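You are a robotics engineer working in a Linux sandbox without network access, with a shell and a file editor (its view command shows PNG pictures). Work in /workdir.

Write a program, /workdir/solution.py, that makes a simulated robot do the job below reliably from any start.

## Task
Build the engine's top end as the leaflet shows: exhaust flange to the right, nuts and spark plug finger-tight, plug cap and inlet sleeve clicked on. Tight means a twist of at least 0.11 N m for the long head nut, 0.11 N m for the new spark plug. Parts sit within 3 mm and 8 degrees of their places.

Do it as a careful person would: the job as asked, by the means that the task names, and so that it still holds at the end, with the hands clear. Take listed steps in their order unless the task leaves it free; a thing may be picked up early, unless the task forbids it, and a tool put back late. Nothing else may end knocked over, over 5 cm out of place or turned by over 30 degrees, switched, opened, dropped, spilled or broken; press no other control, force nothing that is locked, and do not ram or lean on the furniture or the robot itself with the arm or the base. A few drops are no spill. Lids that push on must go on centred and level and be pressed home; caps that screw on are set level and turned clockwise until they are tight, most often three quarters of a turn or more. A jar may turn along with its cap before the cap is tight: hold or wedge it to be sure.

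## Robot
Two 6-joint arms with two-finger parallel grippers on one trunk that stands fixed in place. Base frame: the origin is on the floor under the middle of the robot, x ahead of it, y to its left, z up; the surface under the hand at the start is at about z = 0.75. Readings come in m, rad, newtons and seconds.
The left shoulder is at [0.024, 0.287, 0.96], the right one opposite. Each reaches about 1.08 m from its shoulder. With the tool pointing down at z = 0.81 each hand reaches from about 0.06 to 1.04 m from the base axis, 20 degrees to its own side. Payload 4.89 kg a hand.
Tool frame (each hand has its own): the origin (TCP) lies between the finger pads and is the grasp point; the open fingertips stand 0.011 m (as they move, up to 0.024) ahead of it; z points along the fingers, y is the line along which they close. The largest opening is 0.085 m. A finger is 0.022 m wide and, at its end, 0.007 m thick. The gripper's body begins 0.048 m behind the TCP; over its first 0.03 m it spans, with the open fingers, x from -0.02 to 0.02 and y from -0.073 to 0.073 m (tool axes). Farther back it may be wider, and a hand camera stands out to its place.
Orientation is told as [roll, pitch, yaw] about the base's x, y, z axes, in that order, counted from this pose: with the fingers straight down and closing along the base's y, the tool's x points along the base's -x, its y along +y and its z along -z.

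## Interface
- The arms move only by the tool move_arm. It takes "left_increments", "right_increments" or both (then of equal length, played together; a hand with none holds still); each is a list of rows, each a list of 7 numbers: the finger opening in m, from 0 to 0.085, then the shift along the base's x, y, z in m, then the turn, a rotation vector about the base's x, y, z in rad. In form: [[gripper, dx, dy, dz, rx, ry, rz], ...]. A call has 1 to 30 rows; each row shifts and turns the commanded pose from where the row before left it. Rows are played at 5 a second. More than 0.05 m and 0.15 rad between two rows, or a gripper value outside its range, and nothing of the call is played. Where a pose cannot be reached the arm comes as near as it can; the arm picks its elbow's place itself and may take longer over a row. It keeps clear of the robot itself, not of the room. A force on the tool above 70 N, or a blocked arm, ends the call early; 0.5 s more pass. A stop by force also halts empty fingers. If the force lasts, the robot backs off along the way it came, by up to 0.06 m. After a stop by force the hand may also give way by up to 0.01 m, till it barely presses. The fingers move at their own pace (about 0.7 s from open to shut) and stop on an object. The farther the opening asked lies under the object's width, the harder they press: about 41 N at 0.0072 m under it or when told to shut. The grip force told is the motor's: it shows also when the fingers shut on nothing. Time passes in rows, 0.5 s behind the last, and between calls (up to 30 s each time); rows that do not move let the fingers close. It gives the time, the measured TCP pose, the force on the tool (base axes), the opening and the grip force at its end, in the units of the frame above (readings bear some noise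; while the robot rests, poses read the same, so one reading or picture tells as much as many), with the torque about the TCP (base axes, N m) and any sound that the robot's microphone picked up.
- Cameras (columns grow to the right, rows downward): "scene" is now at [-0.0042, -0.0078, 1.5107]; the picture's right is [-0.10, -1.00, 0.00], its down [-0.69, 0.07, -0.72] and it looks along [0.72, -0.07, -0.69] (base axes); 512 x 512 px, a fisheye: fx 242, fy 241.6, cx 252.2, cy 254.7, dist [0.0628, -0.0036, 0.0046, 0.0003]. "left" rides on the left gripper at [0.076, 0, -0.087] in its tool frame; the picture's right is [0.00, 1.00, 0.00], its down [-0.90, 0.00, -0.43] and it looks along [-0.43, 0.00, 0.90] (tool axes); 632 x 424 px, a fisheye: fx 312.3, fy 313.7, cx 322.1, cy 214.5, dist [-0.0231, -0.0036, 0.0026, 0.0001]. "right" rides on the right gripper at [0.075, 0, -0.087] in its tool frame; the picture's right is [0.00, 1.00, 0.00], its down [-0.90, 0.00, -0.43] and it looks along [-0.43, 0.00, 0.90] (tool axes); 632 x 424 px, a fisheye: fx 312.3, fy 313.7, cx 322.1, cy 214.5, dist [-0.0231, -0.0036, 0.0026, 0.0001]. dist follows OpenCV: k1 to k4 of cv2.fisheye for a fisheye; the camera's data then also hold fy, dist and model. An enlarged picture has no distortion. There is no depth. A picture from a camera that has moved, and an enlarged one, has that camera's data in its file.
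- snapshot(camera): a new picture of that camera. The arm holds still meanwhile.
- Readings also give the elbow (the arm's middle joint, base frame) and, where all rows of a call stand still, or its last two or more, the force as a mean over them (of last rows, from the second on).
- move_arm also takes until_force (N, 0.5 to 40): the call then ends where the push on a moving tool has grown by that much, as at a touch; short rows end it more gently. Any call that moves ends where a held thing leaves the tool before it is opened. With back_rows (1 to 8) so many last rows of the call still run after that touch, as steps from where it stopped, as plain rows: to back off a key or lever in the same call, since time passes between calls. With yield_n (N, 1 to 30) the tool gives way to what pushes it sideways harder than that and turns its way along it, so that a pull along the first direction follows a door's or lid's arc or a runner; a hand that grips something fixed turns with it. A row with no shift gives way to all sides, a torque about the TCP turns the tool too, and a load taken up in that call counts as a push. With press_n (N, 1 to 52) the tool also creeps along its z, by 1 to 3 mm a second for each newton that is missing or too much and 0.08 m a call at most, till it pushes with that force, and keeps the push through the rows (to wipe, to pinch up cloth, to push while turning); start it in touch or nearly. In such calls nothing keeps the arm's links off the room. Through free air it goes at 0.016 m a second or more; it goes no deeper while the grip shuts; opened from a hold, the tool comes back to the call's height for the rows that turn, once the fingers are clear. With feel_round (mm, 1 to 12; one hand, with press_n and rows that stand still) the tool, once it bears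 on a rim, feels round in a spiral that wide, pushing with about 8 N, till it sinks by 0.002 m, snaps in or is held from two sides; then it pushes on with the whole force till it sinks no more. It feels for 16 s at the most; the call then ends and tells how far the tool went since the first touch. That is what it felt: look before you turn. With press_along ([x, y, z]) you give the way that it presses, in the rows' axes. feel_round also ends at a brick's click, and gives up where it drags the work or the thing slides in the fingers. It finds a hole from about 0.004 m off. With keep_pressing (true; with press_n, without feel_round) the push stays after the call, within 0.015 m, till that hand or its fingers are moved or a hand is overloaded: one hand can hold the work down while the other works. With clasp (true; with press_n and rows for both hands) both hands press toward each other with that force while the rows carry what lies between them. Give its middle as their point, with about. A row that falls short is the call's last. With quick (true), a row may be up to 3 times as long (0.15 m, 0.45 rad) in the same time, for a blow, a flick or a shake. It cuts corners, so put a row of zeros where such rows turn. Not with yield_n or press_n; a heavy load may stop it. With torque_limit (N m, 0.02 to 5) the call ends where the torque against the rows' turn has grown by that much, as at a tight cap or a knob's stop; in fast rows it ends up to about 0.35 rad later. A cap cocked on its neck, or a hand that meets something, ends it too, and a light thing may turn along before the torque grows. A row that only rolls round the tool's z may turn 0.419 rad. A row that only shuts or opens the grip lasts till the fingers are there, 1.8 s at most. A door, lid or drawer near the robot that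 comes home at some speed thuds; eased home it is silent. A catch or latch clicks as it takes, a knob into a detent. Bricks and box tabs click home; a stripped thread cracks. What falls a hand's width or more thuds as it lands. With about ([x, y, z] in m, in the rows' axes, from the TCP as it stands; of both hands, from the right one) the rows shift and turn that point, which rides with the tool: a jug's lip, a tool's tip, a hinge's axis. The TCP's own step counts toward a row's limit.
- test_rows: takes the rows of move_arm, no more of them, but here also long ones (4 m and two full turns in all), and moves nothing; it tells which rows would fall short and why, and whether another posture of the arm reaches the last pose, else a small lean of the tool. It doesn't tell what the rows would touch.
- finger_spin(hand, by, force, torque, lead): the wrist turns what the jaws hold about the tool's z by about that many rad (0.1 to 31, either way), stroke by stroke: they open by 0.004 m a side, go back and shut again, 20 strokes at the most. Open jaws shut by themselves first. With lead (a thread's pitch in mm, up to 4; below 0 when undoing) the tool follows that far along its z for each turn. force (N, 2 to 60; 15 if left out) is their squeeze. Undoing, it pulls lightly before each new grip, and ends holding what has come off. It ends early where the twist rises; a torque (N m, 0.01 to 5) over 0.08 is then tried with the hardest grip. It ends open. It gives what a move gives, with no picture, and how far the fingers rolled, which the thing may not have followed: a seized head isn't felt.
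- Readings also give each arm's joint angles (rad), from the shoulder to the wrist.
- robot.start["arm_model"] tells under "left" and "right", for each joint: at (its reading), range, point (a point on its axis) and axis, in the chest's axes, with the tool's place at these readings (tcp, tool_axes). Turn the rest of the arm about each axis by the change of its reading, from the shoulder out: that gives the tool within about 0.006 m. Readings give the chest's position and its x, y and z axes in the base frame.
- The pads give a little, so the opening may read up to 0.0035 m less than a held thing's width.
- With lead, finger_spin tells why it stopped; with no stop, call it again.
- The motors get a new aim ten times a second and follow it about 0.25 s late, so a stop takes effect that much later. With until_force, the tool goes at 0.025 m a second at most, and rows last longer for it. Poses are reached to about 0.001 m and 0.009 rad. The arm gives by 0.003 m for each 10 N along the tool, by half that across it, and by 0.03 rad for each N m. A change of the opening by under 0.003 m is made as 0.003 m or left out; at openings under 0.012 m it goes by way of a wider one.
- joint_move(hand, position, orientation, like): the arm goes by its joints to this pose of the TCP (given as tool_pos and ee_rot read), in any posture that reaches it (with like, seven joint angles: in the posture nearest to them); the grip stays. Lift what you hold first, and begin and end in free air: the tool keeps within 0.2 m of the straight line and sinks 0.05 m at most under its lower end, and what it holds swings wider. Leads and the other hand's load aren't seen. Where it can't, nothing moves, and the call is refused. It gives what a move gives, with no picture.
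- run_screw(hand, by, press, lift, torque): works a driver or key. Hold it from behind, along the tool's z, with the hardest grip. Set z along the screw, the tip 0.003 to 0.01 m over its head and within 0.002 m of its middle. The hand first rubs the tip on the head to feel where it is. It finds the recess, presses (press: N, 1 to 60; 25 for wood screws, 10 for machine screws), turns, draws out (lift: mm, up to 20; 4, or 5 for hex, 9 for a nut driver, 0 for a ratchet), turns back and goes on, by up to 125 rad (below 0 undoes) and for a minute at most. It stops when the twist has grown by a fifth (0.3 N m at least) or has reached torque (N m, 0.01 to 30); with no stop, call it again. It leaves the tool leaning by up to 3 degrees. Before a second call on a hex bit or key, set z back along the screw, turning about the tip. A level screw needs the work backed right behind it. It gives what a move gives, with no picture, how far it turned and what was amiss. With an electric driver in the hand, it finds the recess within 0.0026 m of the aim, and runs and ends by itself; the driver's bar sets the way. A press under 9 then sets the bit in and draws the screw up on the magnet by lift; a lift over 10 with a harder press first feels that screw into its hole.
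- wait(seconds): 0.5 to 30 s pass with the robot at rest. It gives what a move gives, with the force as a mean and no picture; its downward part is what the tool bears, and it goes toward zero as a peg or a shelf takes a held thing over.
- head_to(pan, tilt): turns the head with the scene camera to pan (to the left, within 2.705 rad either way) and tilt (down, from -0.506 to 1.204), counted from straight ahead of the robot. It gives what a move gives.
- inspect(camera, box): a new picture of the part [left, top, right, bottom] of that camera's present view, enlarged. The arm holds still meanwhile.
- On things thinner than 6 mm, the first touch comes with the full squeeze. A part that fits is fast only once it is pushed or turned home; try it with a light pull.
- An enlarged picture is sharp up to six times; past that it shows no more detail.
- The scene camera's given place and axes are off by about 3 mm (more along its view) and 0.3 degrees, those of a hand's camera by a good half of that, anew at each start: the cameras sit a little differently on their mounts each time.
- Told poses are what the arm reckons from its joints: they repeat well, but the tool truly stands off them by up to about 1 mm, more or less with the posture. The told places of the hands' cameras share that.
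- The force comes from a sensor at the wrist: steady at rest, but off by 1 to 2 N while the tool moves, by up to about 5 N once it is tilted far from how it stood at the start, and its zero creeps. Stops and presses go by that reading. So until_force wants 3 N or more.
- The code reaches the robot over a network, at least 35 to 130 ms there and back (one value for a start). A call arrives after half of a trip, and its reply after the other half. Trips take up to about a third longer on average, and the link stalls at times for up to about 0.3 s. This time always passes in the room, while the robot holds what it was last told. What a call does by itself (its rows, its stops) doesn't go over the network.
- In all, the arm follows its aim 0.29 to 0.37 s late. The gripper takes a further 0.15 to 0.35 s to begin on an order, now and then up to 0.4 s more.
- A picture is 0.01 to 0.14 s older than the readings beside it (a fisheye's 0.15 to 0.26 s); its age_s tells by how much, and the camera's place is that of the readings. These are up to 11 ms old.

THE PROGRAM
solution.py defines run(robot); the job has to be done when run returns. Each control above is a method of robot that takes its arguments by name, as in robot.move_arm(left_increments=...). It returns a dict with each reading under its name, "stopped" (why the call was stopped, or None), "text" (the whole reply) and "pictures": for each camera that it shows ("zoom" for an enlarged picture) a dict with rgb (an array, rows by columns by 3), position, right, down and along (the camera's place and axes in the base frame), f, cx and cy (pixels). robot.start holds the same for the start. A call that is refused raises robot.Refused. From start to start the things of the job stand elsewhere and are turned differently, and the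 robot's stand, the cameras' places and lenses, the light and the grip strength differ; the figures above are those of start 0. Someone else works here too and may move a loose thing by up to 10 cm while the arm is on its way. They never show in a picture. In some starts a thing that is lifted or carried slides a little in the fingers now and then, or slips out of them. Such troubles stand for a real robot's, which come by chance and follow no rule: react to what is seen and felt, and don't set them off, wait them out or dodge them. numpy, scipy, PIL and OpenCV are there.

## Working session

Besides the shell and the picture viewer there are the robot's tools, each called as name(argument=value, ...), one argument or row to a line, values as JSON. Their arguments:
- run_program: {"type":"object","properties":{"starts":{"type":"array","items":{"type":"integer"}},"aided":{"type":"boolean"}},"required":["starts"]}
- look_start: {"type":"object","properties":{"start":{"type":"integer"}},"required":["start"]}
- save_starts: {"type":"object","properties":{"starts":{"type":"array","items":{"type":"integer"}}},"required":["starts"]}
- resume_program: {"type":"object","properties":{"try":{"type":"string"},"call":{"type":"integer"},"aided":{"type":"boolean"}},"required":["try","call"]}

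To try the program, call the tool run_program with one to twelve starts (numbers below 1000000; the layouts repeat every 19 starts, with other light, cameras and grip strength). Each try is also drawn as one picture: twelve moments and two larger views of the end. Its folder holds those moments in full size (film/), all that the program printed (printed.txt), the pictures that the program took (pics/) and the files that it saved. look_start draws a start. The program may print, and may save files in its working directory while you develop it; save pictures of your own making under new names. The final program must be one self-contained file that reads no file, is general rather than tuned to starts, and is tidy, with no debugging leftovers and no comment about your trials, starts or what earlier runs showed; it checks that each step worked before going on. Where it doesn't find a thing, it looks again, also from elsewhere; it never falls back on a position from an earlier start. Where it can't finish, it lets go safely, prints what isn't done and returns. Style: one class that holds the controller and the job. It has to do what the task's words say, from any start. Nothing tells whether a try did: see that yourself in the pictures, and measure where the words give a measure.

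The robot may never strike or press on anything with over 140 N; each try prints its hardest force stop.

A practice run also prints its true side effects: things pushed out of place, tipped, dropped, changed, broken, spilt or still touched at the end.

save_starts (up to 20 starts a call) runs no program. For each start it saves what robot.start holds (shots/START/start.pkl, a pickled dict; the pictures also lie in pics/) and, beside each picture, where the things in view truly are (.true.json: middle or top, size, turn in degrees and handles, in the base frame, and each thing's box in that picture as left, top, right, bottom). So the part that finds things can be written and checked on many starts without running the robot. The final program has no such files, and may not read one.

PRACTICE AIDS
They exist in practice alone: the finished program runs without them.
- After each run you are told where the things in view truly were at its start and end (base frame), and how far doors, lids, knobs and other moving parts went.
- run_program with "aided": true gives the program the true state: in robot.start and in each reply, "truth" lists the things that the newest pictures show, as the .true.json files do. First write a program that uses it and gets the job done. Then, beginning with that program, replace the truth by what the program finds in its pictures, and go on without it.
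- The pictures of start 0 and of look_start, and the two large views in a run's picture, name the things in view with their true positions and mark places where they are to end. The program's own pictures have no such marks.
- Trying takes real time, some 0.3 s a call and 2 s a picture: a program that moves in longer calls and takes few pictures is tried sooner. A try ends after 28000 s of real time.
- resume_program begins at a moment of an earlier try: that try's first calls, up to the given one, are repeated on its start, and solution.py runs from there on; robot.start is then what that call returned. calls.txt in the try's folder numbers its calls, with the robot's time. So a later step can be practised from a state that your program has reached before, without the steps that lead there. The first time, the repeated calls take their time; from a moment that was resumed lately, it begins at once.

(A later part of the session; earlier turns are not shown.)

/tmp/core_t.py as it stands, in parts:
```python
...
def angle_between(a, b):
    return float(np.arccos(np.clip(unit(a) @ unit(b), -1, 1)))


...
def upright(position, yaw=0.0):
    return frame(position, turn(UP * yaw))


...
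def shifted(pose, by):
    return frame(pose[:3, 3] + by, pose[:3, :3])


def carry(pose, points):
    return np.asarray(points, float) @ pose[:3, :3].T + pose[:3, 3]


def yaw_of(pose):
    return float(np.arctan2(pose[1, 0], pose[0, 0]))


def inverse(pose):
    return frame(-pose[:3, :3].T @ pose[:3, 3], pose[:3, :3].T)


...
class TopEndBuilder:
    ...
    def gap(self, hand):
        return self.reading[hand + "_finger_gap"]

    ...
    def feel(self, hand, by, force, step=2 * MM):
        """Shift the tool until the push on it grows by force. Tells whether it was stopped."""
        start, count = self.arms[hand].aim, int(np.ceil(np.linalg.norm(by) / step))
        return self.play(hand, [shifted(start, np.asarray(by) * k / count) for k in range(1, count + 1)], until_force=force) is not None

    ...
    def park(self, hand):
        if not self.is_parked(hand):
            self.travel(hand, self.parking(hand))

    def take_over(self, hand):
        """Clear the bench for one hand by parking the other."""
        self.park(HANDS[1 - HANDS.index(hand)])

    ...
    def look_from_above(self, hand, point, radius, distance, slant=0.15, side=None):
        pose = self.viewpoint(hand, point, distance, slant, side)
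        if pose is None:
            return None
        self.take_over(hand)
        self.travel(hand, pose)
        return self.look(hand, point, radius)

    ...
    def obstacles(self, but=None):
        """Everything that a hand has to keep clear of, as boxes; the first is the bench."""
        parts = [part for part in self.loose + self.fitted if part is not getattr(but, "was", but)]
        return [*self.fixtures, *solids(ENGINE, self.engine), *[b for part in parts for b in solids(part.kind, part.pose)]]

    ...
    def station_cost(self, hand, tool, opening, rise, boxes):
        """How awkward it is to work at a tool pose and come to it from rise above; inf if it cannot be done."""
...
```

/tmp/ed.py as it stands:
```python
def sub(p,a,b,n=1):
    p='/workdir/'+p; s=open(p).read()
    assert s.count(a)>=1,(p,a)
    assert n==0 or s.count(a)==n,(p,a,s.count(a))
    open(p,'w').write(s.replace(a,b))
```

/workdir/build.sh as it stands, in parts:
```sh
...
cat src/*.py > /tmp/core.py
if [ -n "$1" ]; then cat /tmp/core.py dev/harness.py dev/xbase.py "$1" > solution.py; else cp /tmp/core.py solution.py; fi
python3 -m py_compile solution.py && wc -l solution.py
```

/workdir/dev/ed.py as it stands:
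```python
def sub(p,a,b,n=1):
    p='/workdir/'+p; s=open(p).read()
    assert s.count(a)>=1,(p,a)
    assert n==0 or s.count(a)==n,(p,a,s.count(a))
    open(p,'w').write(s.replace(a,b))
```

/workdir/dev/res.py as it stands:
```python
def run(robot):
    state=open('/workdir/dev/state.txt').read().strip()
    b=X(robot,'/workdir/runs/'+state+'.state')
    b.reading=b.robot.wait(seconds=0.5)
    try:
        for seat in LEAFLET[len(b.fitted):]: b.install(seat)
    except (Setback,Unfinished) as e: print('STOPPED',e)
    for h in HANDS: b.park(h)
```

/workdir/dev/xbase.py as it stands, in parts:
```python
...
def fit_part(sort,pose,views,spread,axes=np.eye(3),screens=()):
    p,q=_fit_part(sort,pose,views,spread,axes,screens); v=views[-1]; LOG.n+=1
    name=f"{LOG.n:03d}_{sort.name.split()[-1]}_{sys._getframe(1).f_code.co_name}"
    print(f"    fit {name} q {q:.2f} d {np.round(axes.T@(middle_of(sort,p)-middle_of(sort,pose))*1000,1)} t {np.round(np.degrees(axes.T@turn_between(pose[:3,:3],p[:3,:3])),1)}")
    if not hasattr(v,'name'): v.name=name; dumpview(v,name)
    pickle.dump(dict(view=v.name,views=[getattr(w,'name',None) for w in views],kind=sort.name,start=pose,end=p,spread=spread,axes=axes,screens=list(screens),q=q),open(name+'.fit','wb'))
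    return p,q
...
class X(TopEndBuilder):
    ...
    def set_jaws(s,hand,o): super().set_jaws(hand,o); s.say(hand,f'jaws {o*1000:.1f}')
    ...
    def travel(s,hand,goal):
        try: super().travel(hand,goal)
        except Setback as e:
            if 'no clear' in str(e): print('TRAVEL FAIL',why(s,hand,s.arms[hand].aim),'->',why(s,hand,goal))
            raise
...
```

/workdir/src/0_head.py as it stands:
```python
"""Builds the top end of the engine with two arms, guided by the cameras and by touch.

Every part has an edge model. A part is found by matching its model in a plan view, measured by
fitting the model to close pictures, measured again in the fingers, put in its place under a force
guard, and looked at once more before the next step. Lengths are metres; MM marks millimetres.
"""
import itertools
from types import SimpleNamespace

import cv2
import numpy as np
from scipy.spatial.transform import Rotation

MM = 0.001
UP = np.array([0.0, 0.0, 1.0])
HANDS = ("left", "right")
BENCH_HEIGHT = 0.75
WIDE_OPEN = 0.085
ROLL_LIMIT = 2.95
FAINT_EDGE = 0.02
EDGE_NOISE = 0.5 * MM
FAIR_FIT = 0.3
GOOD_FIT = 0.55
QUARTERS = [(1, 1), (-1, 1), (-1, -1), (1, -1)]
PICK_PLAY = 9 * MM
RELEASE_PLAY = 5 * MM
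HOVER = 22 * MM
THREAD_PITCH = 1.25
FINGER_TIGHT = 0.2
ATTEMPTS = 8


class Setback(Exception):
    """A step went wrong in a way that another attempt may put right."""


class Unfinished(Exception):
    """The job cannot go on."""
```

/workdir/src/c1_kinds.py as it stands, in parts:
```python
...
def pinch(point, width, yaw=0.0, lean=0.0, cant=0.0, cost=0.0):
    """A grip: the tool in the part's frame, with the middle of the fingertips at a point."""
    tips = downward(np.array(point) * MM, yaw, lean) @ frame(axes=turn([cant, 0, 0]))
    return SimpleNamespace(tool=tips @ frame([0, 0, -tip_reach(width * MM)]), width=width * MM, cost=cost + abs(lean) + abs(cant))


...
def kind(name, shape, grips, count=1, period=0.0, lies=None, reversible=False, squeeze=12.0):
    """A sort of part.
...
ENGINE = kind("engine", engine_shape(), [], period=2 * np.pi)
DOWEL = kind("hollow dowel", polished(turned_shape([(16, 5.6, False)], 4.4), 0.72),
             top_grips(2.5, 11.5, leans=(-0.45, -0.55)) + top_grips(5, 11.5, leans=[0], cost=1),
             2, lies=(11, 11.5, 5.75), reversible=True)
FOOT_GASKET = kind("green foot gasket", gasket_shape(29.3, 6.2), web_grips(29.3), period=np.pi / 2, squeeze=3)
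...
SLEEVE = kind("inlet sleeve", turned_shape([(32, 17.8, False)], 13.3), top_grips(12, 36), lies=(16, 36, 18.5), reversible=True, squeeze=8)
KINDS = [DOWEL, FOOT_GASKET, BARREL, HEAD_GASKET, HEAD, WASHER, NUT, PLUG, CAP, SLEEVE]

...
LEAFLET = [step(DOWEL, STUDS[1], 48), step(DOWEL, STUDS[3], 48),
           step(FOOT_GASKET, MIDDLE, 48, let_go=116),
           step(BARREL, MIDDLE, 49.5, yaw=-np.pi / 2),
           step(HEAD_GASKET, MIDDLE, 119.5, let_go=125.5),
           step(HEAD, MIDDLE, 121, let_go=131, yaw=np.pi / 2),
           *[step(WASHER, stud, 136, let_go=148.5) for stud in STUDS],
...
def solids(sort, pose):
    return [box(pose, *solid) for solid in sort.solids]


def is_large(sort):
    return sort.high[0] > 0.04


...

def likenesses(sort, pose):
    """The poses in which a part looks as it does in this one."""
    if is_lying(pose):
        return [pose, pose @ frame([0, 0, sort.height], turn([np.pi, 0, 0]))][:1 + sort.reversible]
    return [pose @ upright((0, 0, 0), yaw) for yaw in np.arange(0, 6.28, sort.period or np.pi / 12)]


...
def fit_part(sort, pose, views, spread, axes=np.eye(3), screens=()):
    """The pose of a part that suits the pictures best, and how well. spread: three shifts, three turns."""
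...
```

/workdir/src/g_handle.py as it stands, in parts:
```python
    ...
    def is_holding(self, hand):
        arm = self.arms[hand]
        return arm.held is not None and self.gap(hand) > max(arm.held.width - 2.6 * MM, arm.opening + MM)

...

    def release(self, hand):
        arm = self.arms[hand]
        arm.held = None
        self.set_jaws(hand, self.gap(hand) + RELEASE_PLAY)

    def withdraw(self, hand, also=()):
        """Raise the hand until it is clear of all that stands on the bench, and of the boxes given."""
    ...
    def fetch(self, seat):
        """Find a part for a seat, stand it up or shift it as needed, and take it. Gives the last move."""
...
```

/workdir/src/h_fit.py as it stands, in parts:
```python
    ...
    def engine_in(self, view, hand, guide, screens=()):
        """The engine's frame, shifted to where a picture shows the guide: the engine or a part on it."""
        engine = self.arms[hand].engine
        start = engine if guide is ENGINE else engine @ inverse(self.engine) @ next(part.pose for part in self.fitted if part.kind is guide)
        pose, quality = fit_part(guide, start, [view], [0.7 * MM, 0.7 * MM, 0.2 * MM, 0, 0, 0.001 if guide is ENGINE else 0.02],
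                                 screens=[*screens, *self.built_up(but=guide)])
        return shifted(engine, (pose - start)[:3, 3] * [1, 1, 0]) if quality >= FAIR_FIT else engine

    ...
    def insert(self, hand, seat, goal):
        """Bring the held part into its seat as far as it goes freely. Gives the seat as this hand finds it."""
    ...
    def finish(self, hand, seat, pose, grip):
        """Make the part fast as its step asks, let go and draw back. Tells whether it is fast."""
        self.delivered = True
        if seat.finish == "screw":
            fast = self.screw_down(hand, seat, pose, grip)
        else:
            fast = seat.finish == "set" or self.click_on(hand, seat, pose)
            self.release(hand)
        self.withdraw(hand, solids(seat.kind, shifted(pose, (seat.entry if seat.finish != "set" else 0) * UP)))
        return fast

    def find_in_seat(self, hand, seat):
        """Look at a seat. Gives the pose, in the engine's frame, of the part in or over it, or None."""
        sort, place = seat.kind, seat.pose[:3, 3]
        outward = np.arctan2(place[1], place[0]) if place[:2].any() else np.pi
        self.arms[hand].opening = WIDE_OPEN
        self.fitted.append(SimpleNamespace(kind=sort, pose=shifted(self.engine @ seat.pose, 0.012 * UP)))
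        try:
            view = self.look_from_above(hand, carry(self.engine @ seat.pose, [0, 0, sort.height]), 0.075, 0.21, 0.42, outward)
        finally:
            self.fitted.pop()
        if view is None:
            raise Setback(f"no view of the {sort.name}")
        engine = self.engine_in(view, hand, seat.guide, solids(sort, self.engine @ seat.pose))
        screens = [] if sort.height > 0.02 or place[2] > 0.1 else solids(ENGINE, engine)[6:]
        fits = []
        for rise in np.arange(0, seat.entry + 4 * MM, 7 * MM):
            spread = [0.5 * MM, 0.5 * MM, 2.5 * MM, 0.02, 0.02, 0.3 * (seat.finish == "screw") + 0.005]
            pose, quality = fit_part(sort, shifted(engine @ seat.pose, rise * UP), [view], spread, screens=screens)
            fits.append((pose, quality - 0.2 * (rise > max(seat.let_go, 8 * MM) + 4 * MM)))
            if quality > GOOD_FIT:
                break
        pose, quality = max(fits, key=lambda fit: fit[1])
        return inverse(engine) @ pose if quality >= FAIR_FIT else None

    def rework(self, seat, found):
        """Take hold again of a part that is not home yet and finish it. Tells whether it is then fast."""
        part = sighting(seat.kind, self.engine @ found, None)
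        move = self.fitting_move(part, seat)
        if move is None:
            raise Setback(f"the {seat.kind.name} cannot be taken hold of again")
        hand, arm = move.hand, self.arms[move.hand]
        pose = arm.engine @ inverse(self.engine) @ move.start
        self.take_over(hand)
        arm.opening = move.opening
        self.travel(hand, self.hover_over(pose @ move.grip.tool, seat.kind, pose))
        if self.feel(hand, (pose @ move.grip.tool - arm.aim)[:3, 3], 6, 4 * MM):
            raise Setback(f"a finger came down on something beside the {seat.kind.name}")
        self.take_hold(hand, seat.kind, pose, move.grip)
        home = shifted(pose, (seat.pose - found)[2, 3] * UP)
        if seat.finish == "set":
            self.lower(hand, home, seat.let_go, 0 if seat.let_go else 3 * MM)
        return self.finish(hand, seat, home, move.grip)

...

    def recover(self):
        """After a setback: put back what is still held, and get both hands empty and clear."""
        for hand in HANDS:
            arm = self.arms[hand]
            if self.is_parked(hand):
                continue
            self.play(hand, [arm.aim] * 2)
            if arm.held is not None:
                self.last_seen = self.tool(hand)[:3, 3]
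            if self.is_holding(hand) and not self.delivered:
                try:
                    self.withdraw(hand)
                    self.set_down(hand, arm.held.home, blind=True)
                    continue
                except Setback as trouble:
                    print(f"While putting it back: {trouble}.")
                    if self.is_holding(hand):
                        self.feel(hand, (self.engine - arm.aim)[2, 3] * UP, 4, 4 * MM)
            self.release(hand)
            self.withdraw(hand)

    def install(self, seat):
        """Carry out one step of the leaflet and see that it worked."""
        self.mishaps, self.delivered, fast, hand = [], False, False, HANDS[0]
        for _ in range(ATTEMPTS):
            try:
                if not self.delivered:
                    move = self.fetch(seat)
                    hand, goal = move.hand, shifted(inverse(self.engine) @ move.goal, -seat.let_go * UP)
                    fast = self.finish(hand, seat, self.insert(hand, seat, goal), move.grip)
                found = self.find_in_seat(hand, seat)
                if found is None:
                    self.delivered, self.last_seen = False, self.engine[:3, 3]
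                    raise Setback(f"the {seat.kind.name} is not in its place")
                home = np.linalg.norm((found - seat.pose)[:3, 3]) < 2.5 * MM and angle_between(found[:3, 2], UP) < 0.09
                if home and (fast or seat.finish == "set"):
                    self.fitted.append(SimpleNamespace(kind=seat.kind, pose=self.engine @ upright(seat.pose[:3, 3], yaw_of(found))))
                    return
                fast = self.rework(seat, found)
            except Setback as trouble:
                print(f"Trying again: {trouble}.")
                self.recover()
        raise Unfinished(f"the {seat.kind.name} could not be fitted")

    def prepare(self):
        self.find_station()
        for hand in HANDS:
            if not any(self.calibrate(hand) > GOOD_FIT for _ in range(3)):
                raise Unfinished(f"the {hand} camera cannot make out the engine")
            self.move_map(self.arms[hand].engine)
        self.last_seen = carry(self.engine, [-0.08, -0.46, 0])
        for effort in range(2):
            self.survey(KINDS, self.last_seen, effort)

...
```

View /tmp/m.png

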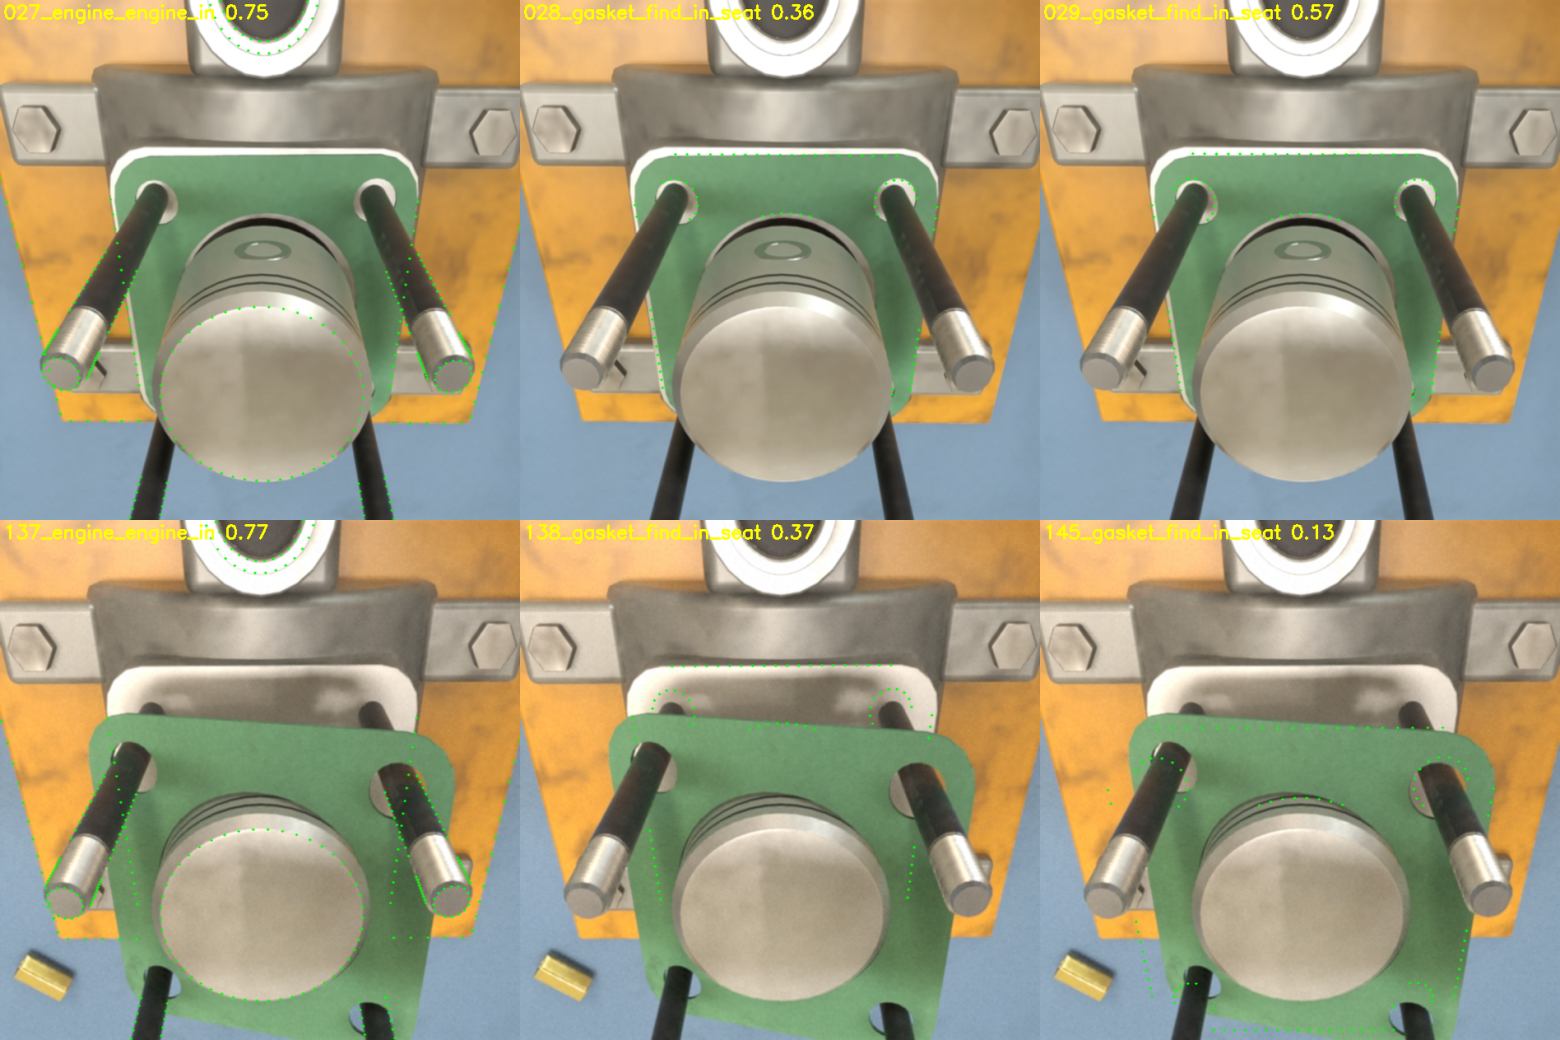

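```bash
cd /workdir/dev && python3 - <<'E'
from ed import sub
s=open('/workdir/src/h_fit.py').read()
a=s.index('    def find_in_seat'); b=s.index('    def rework')
s=s[:a]+'''    def fit_in_seat(self, hand, seat, view):
        """The pose, in the engine's frame, of a part in or over its seat that suits a picture best, and how well."""
        sort = seat.kind
        engine = self.engine_in(view, hand, seat.guide, solids(sort, self.engine @ seat.pose))
        screens = [] if sort.height > 0.02 or seat.pose[2, 3] > 0.1 else solids(ENGINE, engine)[6:]
        play = 1.2 * MM if is_large(sort) else 0.6 * MM
        fits = []
        for rise in [0, *np.arange(4 * MM, seat.entry + 4 * MM, 6 * MM)]:
            spread = [play, play, 2.2 * MM if rise else 0.7 * MM, 0.02, 0.02, 0.3 * (seat.finish == "screw") + 0.01]
            pose, quality = fit_part(sort, shifted(engine @ seat.pose, rise * UP), [view], spread, screens=screens)
            fits.append((inverse(engine) @ pose, quality - 0.05 * (rise > 0) - 0.15 * (rise > max(seat.let_go, 0.014))))
            if quality > GOOD_FIT + 0.1:
                break
        return max(fits, key=lambda fit: fit[1])

    def find_in_seat(self, hand, seat):
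        """Look at a seat, from further sides if in doubt. Gives the pose of the part in or over it, or None."""
        sort, place, fits = seat.kind, seat.pose[:3, 3], []
        outward = np.arctan2(place[1], place[0]) if place[:2].any() else np.pi
        self.arms[hand].opening = WIDE_OPEN
        for side in (0, 0.8, -0.8):
            self.fitted.append(SimpleNamespace(kind=sort, pose=shifted(self.engine @ seat.pose, 0.012 * UP)))
            try:
                view = self.look_from_above(hand, carry(self.engine @ seat.pose, [0, 0, sort.height]), 0.075, 0.21, 0.45, outward + side)
            finally:
                self.fitted.pop()
            fits += [] if view is None else [self.fit_in_seat(hand, seat, view)]
            if fits and fits[-1][1] > GOOD_FIT:
                break
        pose, quality = max(fits, key=lambda fit: fit[1], default=(None, 0))
        return pose if quality > SEATED_FIT else None

    def press_down(self, seat, near):
        """Press one side of a gasket that hangs on the studs down with shut fingers. Gives the place pressed."""
        boxes, place = self.obstacles(), self.engine @ seat.pose
        ways = [(self.station_cost(hand, pose @ poke.tool, 0, seat.let_go, boxes) + 30 * np.linalg.norm((pose @ poke.tool - near)[:2, 3]),
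                 hand, pose @ poke.tool) for hand in HANDS for pose in likenesses(seat.kind, place) for poke in POKES]
        cost, hand, tool = min(ways, key=lambda way: way[0])
        if cost == np.inf:
            raise Setback(f"the {seat.kind.name} cannot be pressed down")
        tool = self.arms[hand].engine @ inverse(self.engine) @ tool
        self.take_over(hand)
        self.arms[hand].opening = 0.0
        self.travel(hand, shifted(tool, (seat.let_go + 0.012) * UP))
        self.feel(hand, -(seat.let_go + 0.012) * UP, 4, 3 * MM)
        self.withdraw(hand)
        return tool

'''+s[b:]
a=s.index('    def install'); b=s.index('    def prepare')
s=s[:a]+'''    def install(self, seat):
        """Carry out one step of the leaflet and see that it worked."""
        self.mishaps, self.delivered = [], False
        hand, fast, side = HANDS[0], False, self.engine
        for _ in range(ATTEMPTS):
            try:
                if not self.delivered:
                    move = self.fetch(seat)
                    hand, side, fast = move.hand, move.goal @ move.grip.tool, False
                    goal = shifted(inverse(self.engine) @ move.goal, -seat.let_go * UP)
                    fast = self.finish(hand, seat, self.insert(hand, seat, goal), move.grip)
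                found = self.find_in_seat(hand, seat)
                if found is not None and is_home(seat, found) and (fast or seat.finish == "set"):
                    self.fitted.append(SimpleNamespace(kind=seat.kind, pose=self.engine @ upright(seat.pose[:3, 3], yaw_of(found))))
                    return
                if seat.kind is FOOT_GASKET:
                    side = self.engine @ upright((0, 0, 0), np.pi / 2) @ inverse(self.engine) @ self.press_down(seat, side)
                elif found is not None:
                    fast = self.rework(seat, found)
                else:
                    self.delivered, self.last_seen = False, self.engine[:3, 3]
                    raise Setback(f"the {seat.kind.name} is not in its place")
            except Setback as trouble:
                print(f"Trying again: {trouble}.")
                self.recover(seat)
        raise Unfinished(f"the {seat.kind.name} could not be fitted")

'''+s[b:]
open('/workdir/src/h_fit.py','w').write(s)
sub('src/h_fit.py','def recover(self):','def recover(self, seat):')
sub('src/h_fit.py','''            if arm.held is not None:
                self.last_seen = self.tool(hand)[:3, 3]
''','''            if arm.held is not None and not self.is_holding(hand):
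                self.last_seen = (self.tool(hand) @ arm.held.grip)[:3, 3]
                self.delivered |= np.linalg.norm((self.last_seen - carry(self.engine @ seat.pose, (0, 0, 0)))[:2]) < 5 * MM
''')
sub('src/h_fit.py','''            self.release(hand)
        self.withdraw(hand, solids''','''            self.release(hand, 0.02 if seat.kind is FOOT_GASKET else RELEASE_PLAY)
        self.withdraw(hand, solids''')
sub('src/g_handle.py','''    def release(self, hand):
        arm = self.arms[hand]
        arm.held = None
        self.set_jaws(hand, self.gap(hand) + RELEASE_PLAY)''','''    def release(self, hand, play=RELEASE_PLAY):
        self.arms[hand].held = None
        self.set_jaws(hand, self.gap(hand) + play)''')
sub('src/0_head.py','GOOD_FIT = 0.55','SEATED_FIT = 0.42\nGOOD_FIT = 0.55')
sub('src/c1_kinds.py','''KINDS = [DOWEL,''','''POKES = [pinch((47, 0, 2), 0, 0, lean) for lean in (0.25, 0.35)]
KINDS = [DOWEL,''')
sub('src/c1_kinds.py','''def likenesses(''','''def is_home(seat, pose):
    return np.linalg.norm((pose - seat.pose)[:3, 3]) < 2.5 * MM and angle_between(pose[:3, 2], UP) < 0.09


def likenesses(''')
sub('dev/xbase.py',"""    if not hasattr(v,'name')""","""    if sys._getframe(1).f_code.co_name=='fit_in_seat' and q<.25: return p,q
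    if not hasattr(v,'name')""")
sub('dev/xbase.py',"""    print(f"    fit {name}""","""    if sys._getframe(1).f_code.co_name!='fit_in_seat' or q>.25: print(f"    fit {name}""")
E
cd .. && cat > dev/x7.py <<'E'
LEAFLET[:]=[LEAFLET[i] for i in (2,3,4,5,14,15,16)]
class Y(X):
    def finish(s,hand,seat,pose,grip):
        r=super().finish(hand,seat,pose,grip); print('  FAST',r); return r
def run(robot):
    b=Y(robot,'/workdir/runs/023_start2/n0.state'); b.reading=b.robot.wait(seconds=.5)
    for h in HANDS: b.arms[h].aim=b.tool(h); b.arms[h].opening=b.gap(h)
    b.loose=[p for p in b.loose if p.kind is not FOOT_GASKET]
    seat=LEAFLET[0]
    print(b.find_in_seat('left',seat))
    b.press_down(seat,shifted(b.engine,[0,.04,0]))
    print(b.find_in_seat('left',seat))
    b.fitted.append(SimpleNamespace(kind=seat.kind,pose=b.engine@seat.pose))
    try:
        for seat in LEAFLET[1:]: b.install(seat)
    except (Setback,Unfinished) as e: print('STOPPED',e)
    for h in HANDS: b.park(h)
E
./build.sh dev/x7.py; sed -n '58,64p' runs/023_start2/calls.txt
```

```text
1821 solution.py
58 153.5 s move_arm
59 153.5 s inspect
60 155.4 s move_arm
61 156.7 s move_arm
62 159.1 s move_arm
63 159.2 s inspect
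64 162.3 s move_arm
```

resume_program(
  try="023_start2",
  call=62,
)

```text
start 2: the program ran to its end; ended at 854 s after 263 calls; force stops 0; side effects: none; picture: runs/024_start2/film.png
truly, at the start (base frame, m): green foot gasket middle [0.805, 0.265, 0.763], turned -90.0 degrees; cylinder barrel middle [0.685, 0.099, 0.785], turned -50.0 degrees; copper head gasket middle [0.682, 0.265, 0.763], turned -90.0 degrees; cylinder head middle [0.859, 0.142, 0.765], turned 7.0 degrees; hollow dowel middle [0.643, -0.517, 0.758], turned 116.0 degrees; hollow dowel middle [0.72, -0.322, 0.758], turned 1.0 degrees; head washer middle [0.743, -0.218, 0.763], turned -90.0 degrees; head washer middle [0.651, -0.218, 0.763], turned -90.0 degrees; head washer middle [0.697, -0.218, 0.763], turned -90.0 degrees; head washer middle [0.789, -0.218, 0.763], turned -90.0 degrees; long head nut middle [0.677, -0.313, 0.756], turned -111.0 degrees; long head nut middle [0.651, -0.268, 0.756], turned -167.0 degrees; long head nut middle [0.751, -0.257, 0.756], turned 58.0 degrees; new spark plug middle [0.717, -0.387, 0.76], turned -171.0 degrees; red plug cap middle [0.831, -0.3, 0.76], turned -61.0 degrees; inlet sleeve middle [0.776, -0.326, 0.766], turned 3.0 degrees
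truly, at the end (base frame, m): green foot gasket middle [0.776, -0.069, 0.799], turned -179.0 degrees; cylinder barrel middle [0.775, -0.077, 0.834], turned -90.0 degrees; copper head gasket middle [0.775, -0.07, 0.87], turned 180.0 degrees; cylinder head middle [0.774, -0.07, 0.886], turned -90.0 degrees; hollow dowel middle [0.643, -0.517, 0.758], turned 116.0 degrees; hollow dowel middle [0.72, -0.322, 0.758], turned 1.0 degrees; head washer middle [0.743, -0.218, 0.763], turned -90.0 degrees; head washer middle [0.651, -0.218, 0.763], turned -90.0 degrees; head washer middle [0.697, -0.218, 0.763], turned -90.0 degrees; head washer middle [0.789, -0.218, 0.763], turned -90.0 degrees; long head nut middle [0.677, -0.313, 0.756], turned -111.0 degrees; long head nut middle [0.651, -0.268, 0.756], turned -167.0 degrees; long head nut middle [0.873, -0.177, 0.756], turned -39.0 degrees; long head nut middle [0.751, -0.257, 0.756], turned 58.0 degrees; new spark plug middle [0.774, -0.07, 0.912], turned 33.0 degrees; red plug cap middle [0.774, -0.07, 0.942], turned -68.0 degrees
.7 -289.8   16. ] lean 0 w 36/45 cost 1.1 -> seat
    fit 111_sleeve_measure q 0.42 d [ 0.5 -1.1 -0. ] t [-0. -0. -0.]
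 777.3 #254 r until_force=6: tcp [ -41.8 -290.7   35.6] F [0.3 1.1 0.3] gap 45.2/0.0 
 781.2 #256 r jaws 28.0: tcp [ -41.8 -291.1   35.4] F [ 0.3  0.9 -0.4] gap 29.2/8.2 
Trying again: the fingers did not close on the inlet sleeve.
 782.3 #257 r : tcp [ -41.7 -291.    35.4] F [-0.2  0.9 -0.5] gap 37.6/0.0 stopped in row 2 (right hand): the held thing left the tool
 784.0 #258 r jaws 42.6: tcp [ -41.7 -291.    35.5] F [ 0.2  0.9 -0.5] gap 42.8/0.0 
    stock 112 at [ -42. -290.] + -
    fit 113_sleeve_measure q 0.56 d [-0.2  1.   0. ] t [ 0. -0.  0.]
  pick inlet sleeve right at [ -43.4 -290.5   16. ] lean 14 w 36/45 cost 1.5 -> seat
    fit 114_sleeve_measure q 0.42 d [-0.1  0.4 -0. ] t [ 0. -0. -0.]
 796.4 #266 r until_force=6: tcp [ -40.1 -294.6   37.6] F [ 0.7  1.6 -0.5] gap 44.8/0.0 
 800.1 #268 r jaws 28.0: tcp [ -40.  -293.7   38.5] F [-0.2  1.5  2.5] gap 29.5/8.0 
Trying again: the fingers did not close on the inlet sleeve.
 803.0 #270 r jaws 34.5: tcp [ -39.9 -293.7   37.2] F [ 0.4  1.9 -0.5] gap 35.3/0.5 
    stock 115 at [ -43. -290.] + -
    fit 116_sleeve_measure q 0.53 d [0.9 0.3 0. ] t [-0. -0.  0.]
  pick inlet sleeve right at [ -44.2 -294.2   16. ] lean 7 w 36/45 cost 1.8 -> seat
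    fit 117_sleeve_measure q 0.42 d [ 1.2 -1.1  0.1] t [-0. -0. -0.]
 815.4 #278 r until_force=6: tcp [ -44.9 -293.9   37. ] F [0.1 0.6 0.7] gap 44.8/0.0 
 818.5 #280 r jaws 28.0: tcp [ -45.1 -293.7   37.5] F [0.1 0.8 2.1] gap 30.1/6.4 
Trying again: the fingers did not close on the inlet sleeve.
 821.1 #282 r jaws 35.1: tcp [ -45.1 -293.7   37.4] F [0.1 0.6 0.1] gap 36.0/0.9 
    stock 118 at [ -44. -294.] + sleeveL[-71, -289]1.8 - sleeve[-44, -294]2.1
Trying again: the inlet sleeve is no longer where it was.
 829.5 #287 r jaws 90.1: tcp [ -21.7 -317.9  211.2] F [ 0.   0.8 -0.3] gap 85.1/0.3 
    stock 119 at [ -71. -289.] + nut[-119, -210]1.8 -
    fit 120_sleeve_measure q 0.24 d [0.  0.5 1. ] t [1.5 0.  0. ]
Trying again: the inlet sleeve is not as it was seen.
 841.4 #293 r jaws 90.1: tcp [ -60.8 -257.8  214.2] F [0.4 0.6 0. ] gap 85.1/0.0 
    stock 121 at [ -71. -289.] + nut[-23, -201]1.1 -
    fit 122_sleeve_measure q 0.27 d [-0.   0.6 -0.4] t [ 1.3 -0.   0. ]
Trying again: the inlet sleeve is not as it was seen.
 849.0 #299 r jaws 90.1: tcp [ -58.1 -258.   214.2] F [ 0.3  0.8 -0.4] gap 85.1/0.0 
STOPPED the inlet sleeve could not be fitted
```

```bash
cd /workdir
cut -c1-260 runs/024_start2/printed.txt | sed -n '1,175p' | grep -v -E 'stock|STATE'
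```

```text
    fit 001_engine_engine_in q 0.79 d [ 1.  -0.6 -0.1] t [0. 0. 0.]
    fit 002_gasket_fit_in_seat q 0.40 d [-1.5  0.5 -0. ] t [-0.  -0.2  0.1]
    fit 003_gasket_fit_in_seat q 0.38 d [-2.  -0.  -1.6] t [-0.  -0.3  0.1]
    fit 004_gasket_fit_in_seat q 0.35 d [-3.2  1.1 -2.3] t [-0.1 -0.5  0. ]
    fit 021_engine_engine_in q 0.82 d [ 1.2 -0.2 -0. ] t [0. 0. 0.]
    fit 022_gasket_fit_in_seat q 0.58 d [-1.5 -0.9 -0.1] t [-0.1 -0.3  0. ]
    fit 023_gasket_fit_in_seat q 0.56 d [-2.5 -0.7 -0.7] t [-0.1 -0.4 -0. ]
    fit 024_gasket_fit_in_seat q 0.45 d [-3.4 -0.5 -3.1] t [-0.2 -0.7  0. ]
    fit 025_gasket_fit_in_seat q 0.28 d [-2.2 -0.1 -2.2] t [ 0.2 -0.4 -0.1]
    fit 026_gasket_fit_in_seat q 0.25 d [0.9 0.4 1.2] t [0.  0.3 0. ]
    fit 028_gasket_fit_in_seat q 0.32 d [1.3 1.2 1.2] t [-0.2  0.3  0.3]
    fit 030_gasket_fit_in_seat q 0.28 d [1.2 2.3 2.2] t [ 0.2 -0.1 -0.2]
  SEAT green foot gasket (array([-1.5, -0.9, -0.1]), np.float64(0.4))
[[ 1.     -0.0005 -0.0058 -0.0015]
 [ 0.0005  1.      0.0021 -0.0009]
 [ 0.0058 -0.0022  1.      0.0479]
 [ 0.      0.      0.      1.    ]]
 179.7 #45 l until_force=4: tcp [ 0.7 53.3 71.9] F [-1.5 -0.6  1.6] gap 0.0/30.5 
    fit 041_engine_engine_in q 0.78 d [ 1.1 -0.6  0. ] t [0. 0. 0.]
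    fit 042_gasket_fit_in_seat q 0.94 d [ 0.1  1.4 -0.2] t [-0.   0.1  0.7]
  SEAT green foot gasket (array([ 0.1,  1.4, -0.2]), np.float64(0.1))
[[ 0.9999 -0.012   0.002   0.0001]
 [ 0.012   0.9999  0.      0.0014]
 [-0.002  -0.      1.      0.0478]
 [ 0.      0.      0.      1.    ]]
===== 1 cylinder barrel
    fit 044_barrel_measure q 1.00 d [-0.2 -2.  -0.3] t [ 0.   0.  -0.3]
  pick cylinder barrel left at [-94.1 174.   34.7] lean 0 w 26/35 cost 0.5 -> seat
    fit 045_barrel_measure q 0.81 d [ 0.2 -0.1 -0.5] t [ 0.   0.  -0.4]
 202.5 #55 l until_force=6: tcp [-123.7  148.3   82.3] F [-0.2 -1.2  0.3] gap 34.4/0.1 
 205.4 #57 l jaws 13.7: tcp [-123.7  148.8   82.7] F [-1.3  1.2  1.9] gap 25.6/39.0 
    fit 046_barrel_check_grip q 0.83 d [-0.  -0.4  0.4] t [0.7 0.1 0.2]
    fit 047_engine_engine_in q 0.77 d [-0.6 -0.9 -0. ] t [ 0.  0. -0.]
    fit 048_barrel_check_grip q 0.84 d [-0.1  0.1 -0.1] t [ 0.  0. -0.]
 220.3 #67 l settled [-0.5 -0.3  0.4]: tcp [-40.3  -1.4 238.6] part [ -0.8  -1.1 155.4] F [-1.2  0.  -9. ] gap 25.6/38.8 
 225.9 #68 l until_force=5: tcp [-39.1  -0.7 170.5] part [ 0.4 -0.2 87.3] F [ 1.  -0.5 -9. ] gap 25.6/39.3 stopped in row 25 (left hand): FORCE
 234.9 #69 l press_n=8 feel_round=3: tcp [-37.7  -0.9 132.6] part [ 1.4 -0.2 49.2] F [ 0.  -3.1 -6.2] gap 25.6/39.1 the left tool went since the first touch: [0.0013, -0.0001, 0.0002] | stopped in row 3 (left hand): it sank and bears again, or is held from two
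    fit 049_barrel_check_grip q 0.75 d [-0.  -0.3  0.3] t [ 0.3 -0.  -0.1]
 236.8 #71 l jaws 30.6: tcp [-37.5  -0.9 132.5] F [-0.3 -0.1 -0.4] gap 30.4/0.1 
  FAST True
    fit 050_engine_engine_in q 0.88 d [ 1.1 -0.4 -0. ] t [ 0.  0. -0.]
    fit 051_barrel_fit_in_seat q 0.76 d [ 0.2 -0.  -0.3] t [0.  0.1 0.5]
  SEAT cylinder barrel (array([ 0.2, -0. , -0.3]), np.float64(0.1))
===== 2 copper head gasket
    fit 053_gasket_measure q 1.00 d [-1.1 -1.6 -0.2] t [-0.   0.   2.5]
  pick copper head gasket left at [-92.8 336.5  12.5] lean 0 w 18/27 cost 0.7 -> seat
    fit 054_gasket_measure q 0.96 d [ 0.2 -0.4 -0.6] t [ 0.  0. -0.]
 258.6 #81 l until_force=6: tcp [-128.4  335.7   31.5] F [-0.4 -0.3  1.2] gap 28.1/0.0 
 261.7 #83 l jaws 15.4: tcp [-128.4  335.6   31.6] F [-0.7 -0.8  1.2] gap 18.4/17.5 
    fit 055_gasket_check_grip q 0.90 d [ 0.5 -0.1  0.2] t [ 0.2 -0.2 -0.5]
    fit 056_engine_engine_in q 0.36 d [ 1.1 -0.3  0. ] t [-0.  0.  0.]
    fit 057_gasket_check_grip q 0.81 d [ 0.2 -0.2  0. ] t [ 0.2  0.1 -0. ]
 275.7 #93 l settled [-0.2  1.  -0.5]: tcp [  1.5  37.  175.2] part [  0.9   1.  154.4] F [-0.6 -0.7  0.5] gap 18.4/17.4 
 278.4 #94 l until_force=5: tcp [  1.8  36.4 146.7] part [  1.2   0.4 125.9] F [-0.7 -0.9  0.3] gap 18.4/17.4 
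    fit 058_gasket_check_grip q 0.79 d [ 0.1  0.2 -0.1] t [-0.2  0.1 -0.2]
 280.4 #96 l jaws 23.4: tcp [  1.9  36.4 146.6] F [-0.7 -0.7  0.8] gap 23.2/0.0 
  FAST True
    fit 059_engine_engine_in q 0.92 d [ 0.9 -0.6 -0.1] t [ 0.  0. -0.]
    fit 060_gasket_fit_in_seat q 0.85 d [-0.1  0.5 -0.3] t [ 0.1  0.2 -0.3]
  SEAT copper head gasket (array([-0.1,  0.5, -0.3]), np.float64(0.2))
===== 3 cylinder head
    fit 062_head_measure q 0.76 d [-2.   0.3  0.2] t [ 0. -0.  2.]
  pick cylinder head left at [ 84.1 214.3  15.2] lean 0 w 32/41 cost 0.4 -> seat
    fit 063_head_measure q 0.75 d [ 0.2 -0.2 -0. ] t [0. 0. 0.]
 296.3 #106 l until_force=6: tcp [ 87.5 184.9  41.4] F [-0.4 -1.6  0.3] gap 41.2/0.0 
 299.4 #108 l jaws 20.4: tcp [ 87.4 184.9  41.4] F [-0.6 -1.4  0.4] gap 32.4/39.0 
    fit 064_head_check_grip q 0.67 d [ 0.7  0.5 -0. ] t [-0.2 -0.3  0.2]
    fit 065_engine_engine_in q 0.78 d [ 1.  -0.3 -0. ] t [ 0.  0. -0.]
    fit 066_head_check_grip q 0.70 d [ 0.7 -0.4  0.3] t [0.3 0.5 0.2]
 316.4 #118 l settled [ 0.3 -0.4 -0.2]: tcp [-26.6  -0.2 196.1] part [  1.4  -0.3 154.7] F [ 0.4 -0.4 -4.5] gap 32.4/39.0 
 318.9 #119 l until_force=5: tcp [-26.8   0.  171.7] part [  1.2  -0.1 130.3] F [-0.3 -0.5 -3.4] gap 32.4/39.1 
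    fit 067_head_check_grip q 0.66 d [-0.2  0.2 -0.2] t [-0.2 -0.1 -0. ]
 320.7 #121 l jaws 37.4: tcp [-26.7  -0.1 172.1] F [-0.4 -1.4  0.2] gap 37.3/0.2 
  FAST True
    fit 068_engine_engine_in q 0.85 d [ 1.1 -0.3 -0. ] t [ 0.  0. -0.]
    fit 069_head_fit_in_seat q 0.67 d [ 0.2 -0.   0.1] t [ 0.3 -0.3  0.1]
  SEAT cylinder head (array([0.2, 0.1, 0.1]), np.float64(0.4))
===== 4 new spark plug
    fit 071_plug_measure q 0.49 d [-0.1 -0.3 -0.8] t [-1.  -5.2 -1. ]
  pick new spark plug right at [ -58.8 -319.2   10.4] lean 35 w 12/21 cost 1.2 -> (array([ -30.3, -340. ,    0. ]), '')
    fit 072_plug_measure q 0.65 d [-0.   0.   0.3] t [ 0.1  6.  -0.2]
    fit 073_plug_measure q 0.83 d [0.1 0.  0.1] t [0.1 0.1 0.2]
 343.8 #132 r until_force=6: tcp [ -62.6 -298.3   27.4] F [0.3 0.1 0.9] gap 20.3/0.0 
 346.9 #134 r jaws -0.2: tcp [ -62.6 -298.3   27.7] F [ 0.1 -0.3  1.3] gap 12.1/38.8 
    fit 074_plug_check_grip q 0.70 d [ 0.2 -0.3 -0.1] t [-0.  -0.9 -0. ]
    fit 075_plug_check_grip q 0.66 d [0.3 0.1 0.2] t [-0.   0.2 -0. ]
 360.5 #141 r until_force=3: tcp [ -22.9 -324.8   52.7] part [ -31.5 -340.    -0.8] F [1.3 0.3 0.8] gap 12.1/39.2 stopped in row 8 (right hand): FORCE
 363.5 #143 r jaws 17.1: tcp [ -22.9 -325.1   53.7] F [1.5 0.3 0.1] gap 17.6/0.0 
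    fit 077_plug_measure q 0.64 d [-0.4  0.2 -0. ] t [ 0. -0.  1.]
  pick new spark plug right at [ -32.3 -339.8   33. ] lean 0 w 12/21 cost 0.1 -> seat
    fit 078_plug_measure q 0.64 d [ 0.  -0.1 -0.3] t [-0.  -0.   1.5]
    fit 079_plug_measure q 0.63 d [-0.  -0.  -0.1] t [-0.  -0.   0.7]
 381.3 #151 r until_force=6: tcp [ -32.3 -340.5   55.5] F [0.7 0.7 0.2] gap 20.9/0.1 
 384.2 #153 r jaws -0.2: tcp [ -32.  -339.9   54.6] F [0.6 0.6 0.4] gap 12.1/38.8 
    fit 080_plug_check_grip q 0.64 d [-0.6  0.1 -0. ] t [-0.1 -1.2  0. ]
    fit 081_head_engine_in q 0.68 d [ 1.  -0.1  0.1] t [-0.   0.  -0.1]
    fit 082_plug_check_grip q 0.67 d [0.1 0.1 0.1] t [-0.1  0.2  0. ]
 398.2 #161 r settled [-0.  -0.   0.3]: tcp [  1.1   0.  196.9] part [  1.    0.1 141.8] F [ 0.8  0.6 -0.3] gap 12.1/38.9 
 400.1 #162 r until_force=5: tcp [  1.    0.  189.7] part [  1.    0.1 134.6] F [0.2 0.6 4.3] gap 12.1/38.9 
    fit 083_plug_check_grip q 0.65 d [ 0.1 -0.1  0.2] t [ 0.1 -0.6  0. ]
 464.7 #164 r spin: tcp [  1.    0.4 185.8] part [  0.   -0.3 130.5] F [ 1.1  0.9 -0.3] gap 18.4/0.1 fingers rolled: 18.5 | strokes: 7
    fit 084_plug_screw_down q 0.62 d [-1.   0.6  0.9] t [-0.  -0.   8.5]
 545.2 #166 r spin: tcp [  1.1  -0.9 184.3] F [ 1.   0.5 -0.4] gap 18.4/0.0 fingers rolled: 13.928 | strokes: 8 | stopped: it turns too hard, or the strokes slip, at about 0.19 N m
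  FAST False
    fit 085_head_engine_in q 0.71 d [ 0.8 -0.8  0.1] t [ 0.  -0.   0.1]
    fit 086_plug_fit_in_seat q 0.72 d [ 0.4 -0.1  0.2] t [-0.2 -0.4  8.4]
  SEAT new spark plug (array([ 0.7, -0.1,  0.2]), np.float64(0.5))
 556.3 #171 r until_force=6: tcp [  0.1  -0.4 183. ] F [ 0.3  0.5 -0.3] gap 20.9/0.1 
 558.0 #172 r jaws -0.2: tcp [  0.2  -0.5 183.1] F [ 0.6 -0.2  0.1] gap 12.1/38.7 
 596.1 #173 r spin: tcp [  1.4  -0.6 183.1] part [  1.7  -0.  127.2] F [ 0.6  0.5 -0.4] gap 18.4/0.1 fingers rolled: 3.159 | strokes: 5 | stopped: it turns too hard, or the strokes slip, at about 0.18 N m
  FAST False
    fit 087_head_engine_in q 0.72 d [ 0.8 -1.2  0. ] t [ 0. -0.  0.]
    fit 088_plug_fit_in_seat q 0.72 d [ 0.4 -0.   0.2] t [-0.1 -0.5  6.5]
  SEAT new spark plug (array([ 0.6, -0.1,  0.2]), np.float64(0.5))
 605.9 #178 r until_force=6: tcp [  0.1   0.  182.6] F [ 0.4  0.6 -0.1] gap 20.3/0.1 
 607.6 #179 r jaws -0.2: tcp [  0.2  -0.2 182.5] F [ 0.8 -0.4  0.2] gap 12.1/39.0 
 648.0 #180 r spin: tcp [  1.3  -0.8 182.6] part [  2.   -0.7 127.3] F [ 0.   0.7 -0.5] gap 18.4/0.0 fingers rolled: 3.264 | strokes: 5 | stopped: the twist at the wrist rose to the torque asked for
  FAST True
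    fit 089_head_engine_in q 0.72 d [ 0.6 -0.9  0. ] t [ 0. -0. -1.]
    fit 090_plug_fit_in_seat q 0.70 d [ 0.4 -0.   0.2] t [-0.1 -0.5  3.4]
  SEAT new spark plug (array([ 0.7, -0.1,  0.2]), np.float64(0.5))
===== 5 red plug cap
    fit 092_cap_measure q 0.58 d [-0.1 -0.2 -0.1] t [-0.5  0.   0. ]
  pick red plug cap right at [  56.  -230.5    9.9] lean 30 w 20/29 cost 1.3 -> (array([  69.8, -220.1,    0. ]), '')
    fit 093_cap_measure q 0.75 d [ 0.  -0.1 -1.6] t [ 0.  0. -0.]
 665.2 #190 r until_force=6: tcp [  51.6 -223.6   26.6] F [ 0.1 -0.2  0.8] gap 29.2/0.1 
 668.2 #192 r jaws 12.0: tcp [  51.7 -223.6   26.7] F [ 0.4 -0.2  0.9] gap 19.6/38.8 
    fit 094_cap_check_grip q 0.73 d [ 0.6 -0.2  0.5] t [0.1 0.4 0.1]
    fit 095_cap_check_grip q 0.81 d [ 0.1 -0.3  0.1] t [0.1 0.1 0.1]
 679.8 #198 r until_force=3: tcp [  74.3 -236.8   31.2] part [  69.6 -220.    -1.6] F [ 1.8  2.6 -0.3] gap 19.6/39.1 stopped in row 9 (right hand): FORCE
 682.7 #200 r jaws 24.6: tcp [  74.2 -236.8   32. ] F [ 1.6  2.7 -1.1] gap 24.8/0.2 
    fit 097_cap_measure q 0.80 d [ 0.1 -0.1 -0.2] t [ 0. -0.  0.]
  pick red plug cap right at [  69.9 -220.2   22.8] lean 0 w 20/29 cost 0.2 -> seat
    fit 098_cap_measure q 0.77 d [-0.1 -0.3 -0.3] t [ 0. -0.  0.]
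 699.4 #208 r until_force=6: tcp [  70.3 -220.    37.5] F [0.4 0.8 0.4] gap 29.5/0.1 
 703.1 #210 r jaws 12.0: tcp [  70.3 -219.9   37.5] F [0.4 0.9 0.1] gap 20.0/39.2 
    fit 099_cap_check_grip q 0.69 d [0.1 0.5 0.5] t [ 0. -1.  0.]
    fit 100_plug_engine_in q 0.71 d [ 1.4 -0.6  0. ] t [-0.  0. -0.]
    fit 101_cap_check_grip q 0.79 d [-0.1  0.   0.2] t [-0.   0.2 -0. ]
 716.1 #219 r settled [-0.3  0.1 -0.2]: tcp [  1.7  -0.2 234. ] part [  1.   -0.4 195.3] F [ 0.1  1.1 -0.1] gap 20.0/39.0 
 718.0 #220 r until_force=5: tcp [  1.9   0.1 225.7] part [  1.2  -0.1 187. ] F [-0.3  0.5 -0.7] gap 20.0/38.8 
    fit 102_cap_check_grip q 0.80 d [-0.1 -0.1  0.2] t [-0.  0. -0.]
 723.8 #222 r until_force=40: tcp [  2.1  -0.4 204.3] part [  1.8  -0.6 165.4] F [-3.3 -2.1 27.3] gap 19.6/39.4 heard: snap
 725.1 #223 r press_n=50: tcp [  3.3   0.2 190.2] part [  3.1  -0.  151.3] F [-0.1 -0.6 27.6] gap 19.6/38.9 
 726.5 #224 r press_n=1: tcp [  3.2   0.2 190.3] part [  2.9   0.  151.4] F [2.9 0.2 2. ] gap 19.6/38.9 
 728.2 #225 r until_force=4: tcp [  2.9   0.2 190.3] part [  2.6   0.1 151.4] F [ 0.4  0.  -0.2] gap 19.6/39.1 stopped in row 5 (right hand): FORCE
 730.4 #226 r until_force=8: tcp [  3.    0.2 190.3] part [  2.6   0.1 151.4] F [0.4 0.  0.4] gap 19.6/39.1 stopped in row 8 (right hand): FORCE
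 732.1 #227 r jaws 24.6: tcp [  2.1   0.2 190.3] F [ 0.7  0.4 -0.1] gap 24.5/0.0 
  FAST True
    fit 103_plug_engine_in q 0.52 d [ 0.7 -0.9  0. ] t [-0.  0.  0.]
    fit 104_cap_fit_in_seat q 0.82 d [ 1.2 -0.   1. ] t [-0.   0.1 -0. ]
  SEAT red plug cap (array([ 1.1, -0. ,  1. ]), np.float64(0.2))
===== 6 inlet sleeve
    fit 106_sleeve_measure q 0.62 d [-0.3  0.  -0.1] t [ 0. -0.  0.]
  pick inlet sleeve right at [   1.5 -256.    15.9] lean 7 w 36/45 cost 0.3 -> seat
    fit 107_sleeve_measure q 0.53 d [-0.5 -0.3 -0.1] t [ 0.  0. -0.]
 747.9 #237 r until_force=6: tcp [  -2.4 -256.1   36.1] F [-0.1  0.8  0. ] gap 45.2/0.0 
 751.8 #239 r jaws 28.0: tcp [  -2.6 -256.    35.9] F [ 0.3  0.7 -0.1] gap 28.8/7.8 
Trying again: the fingers did not close on the inlet sleeve.
 755.4 #241 r jaws 33.4: tcp [  -2.6 -256.    36.3] F [ 0.3  0.9 -0.6] gap 33.7/1.7 
```

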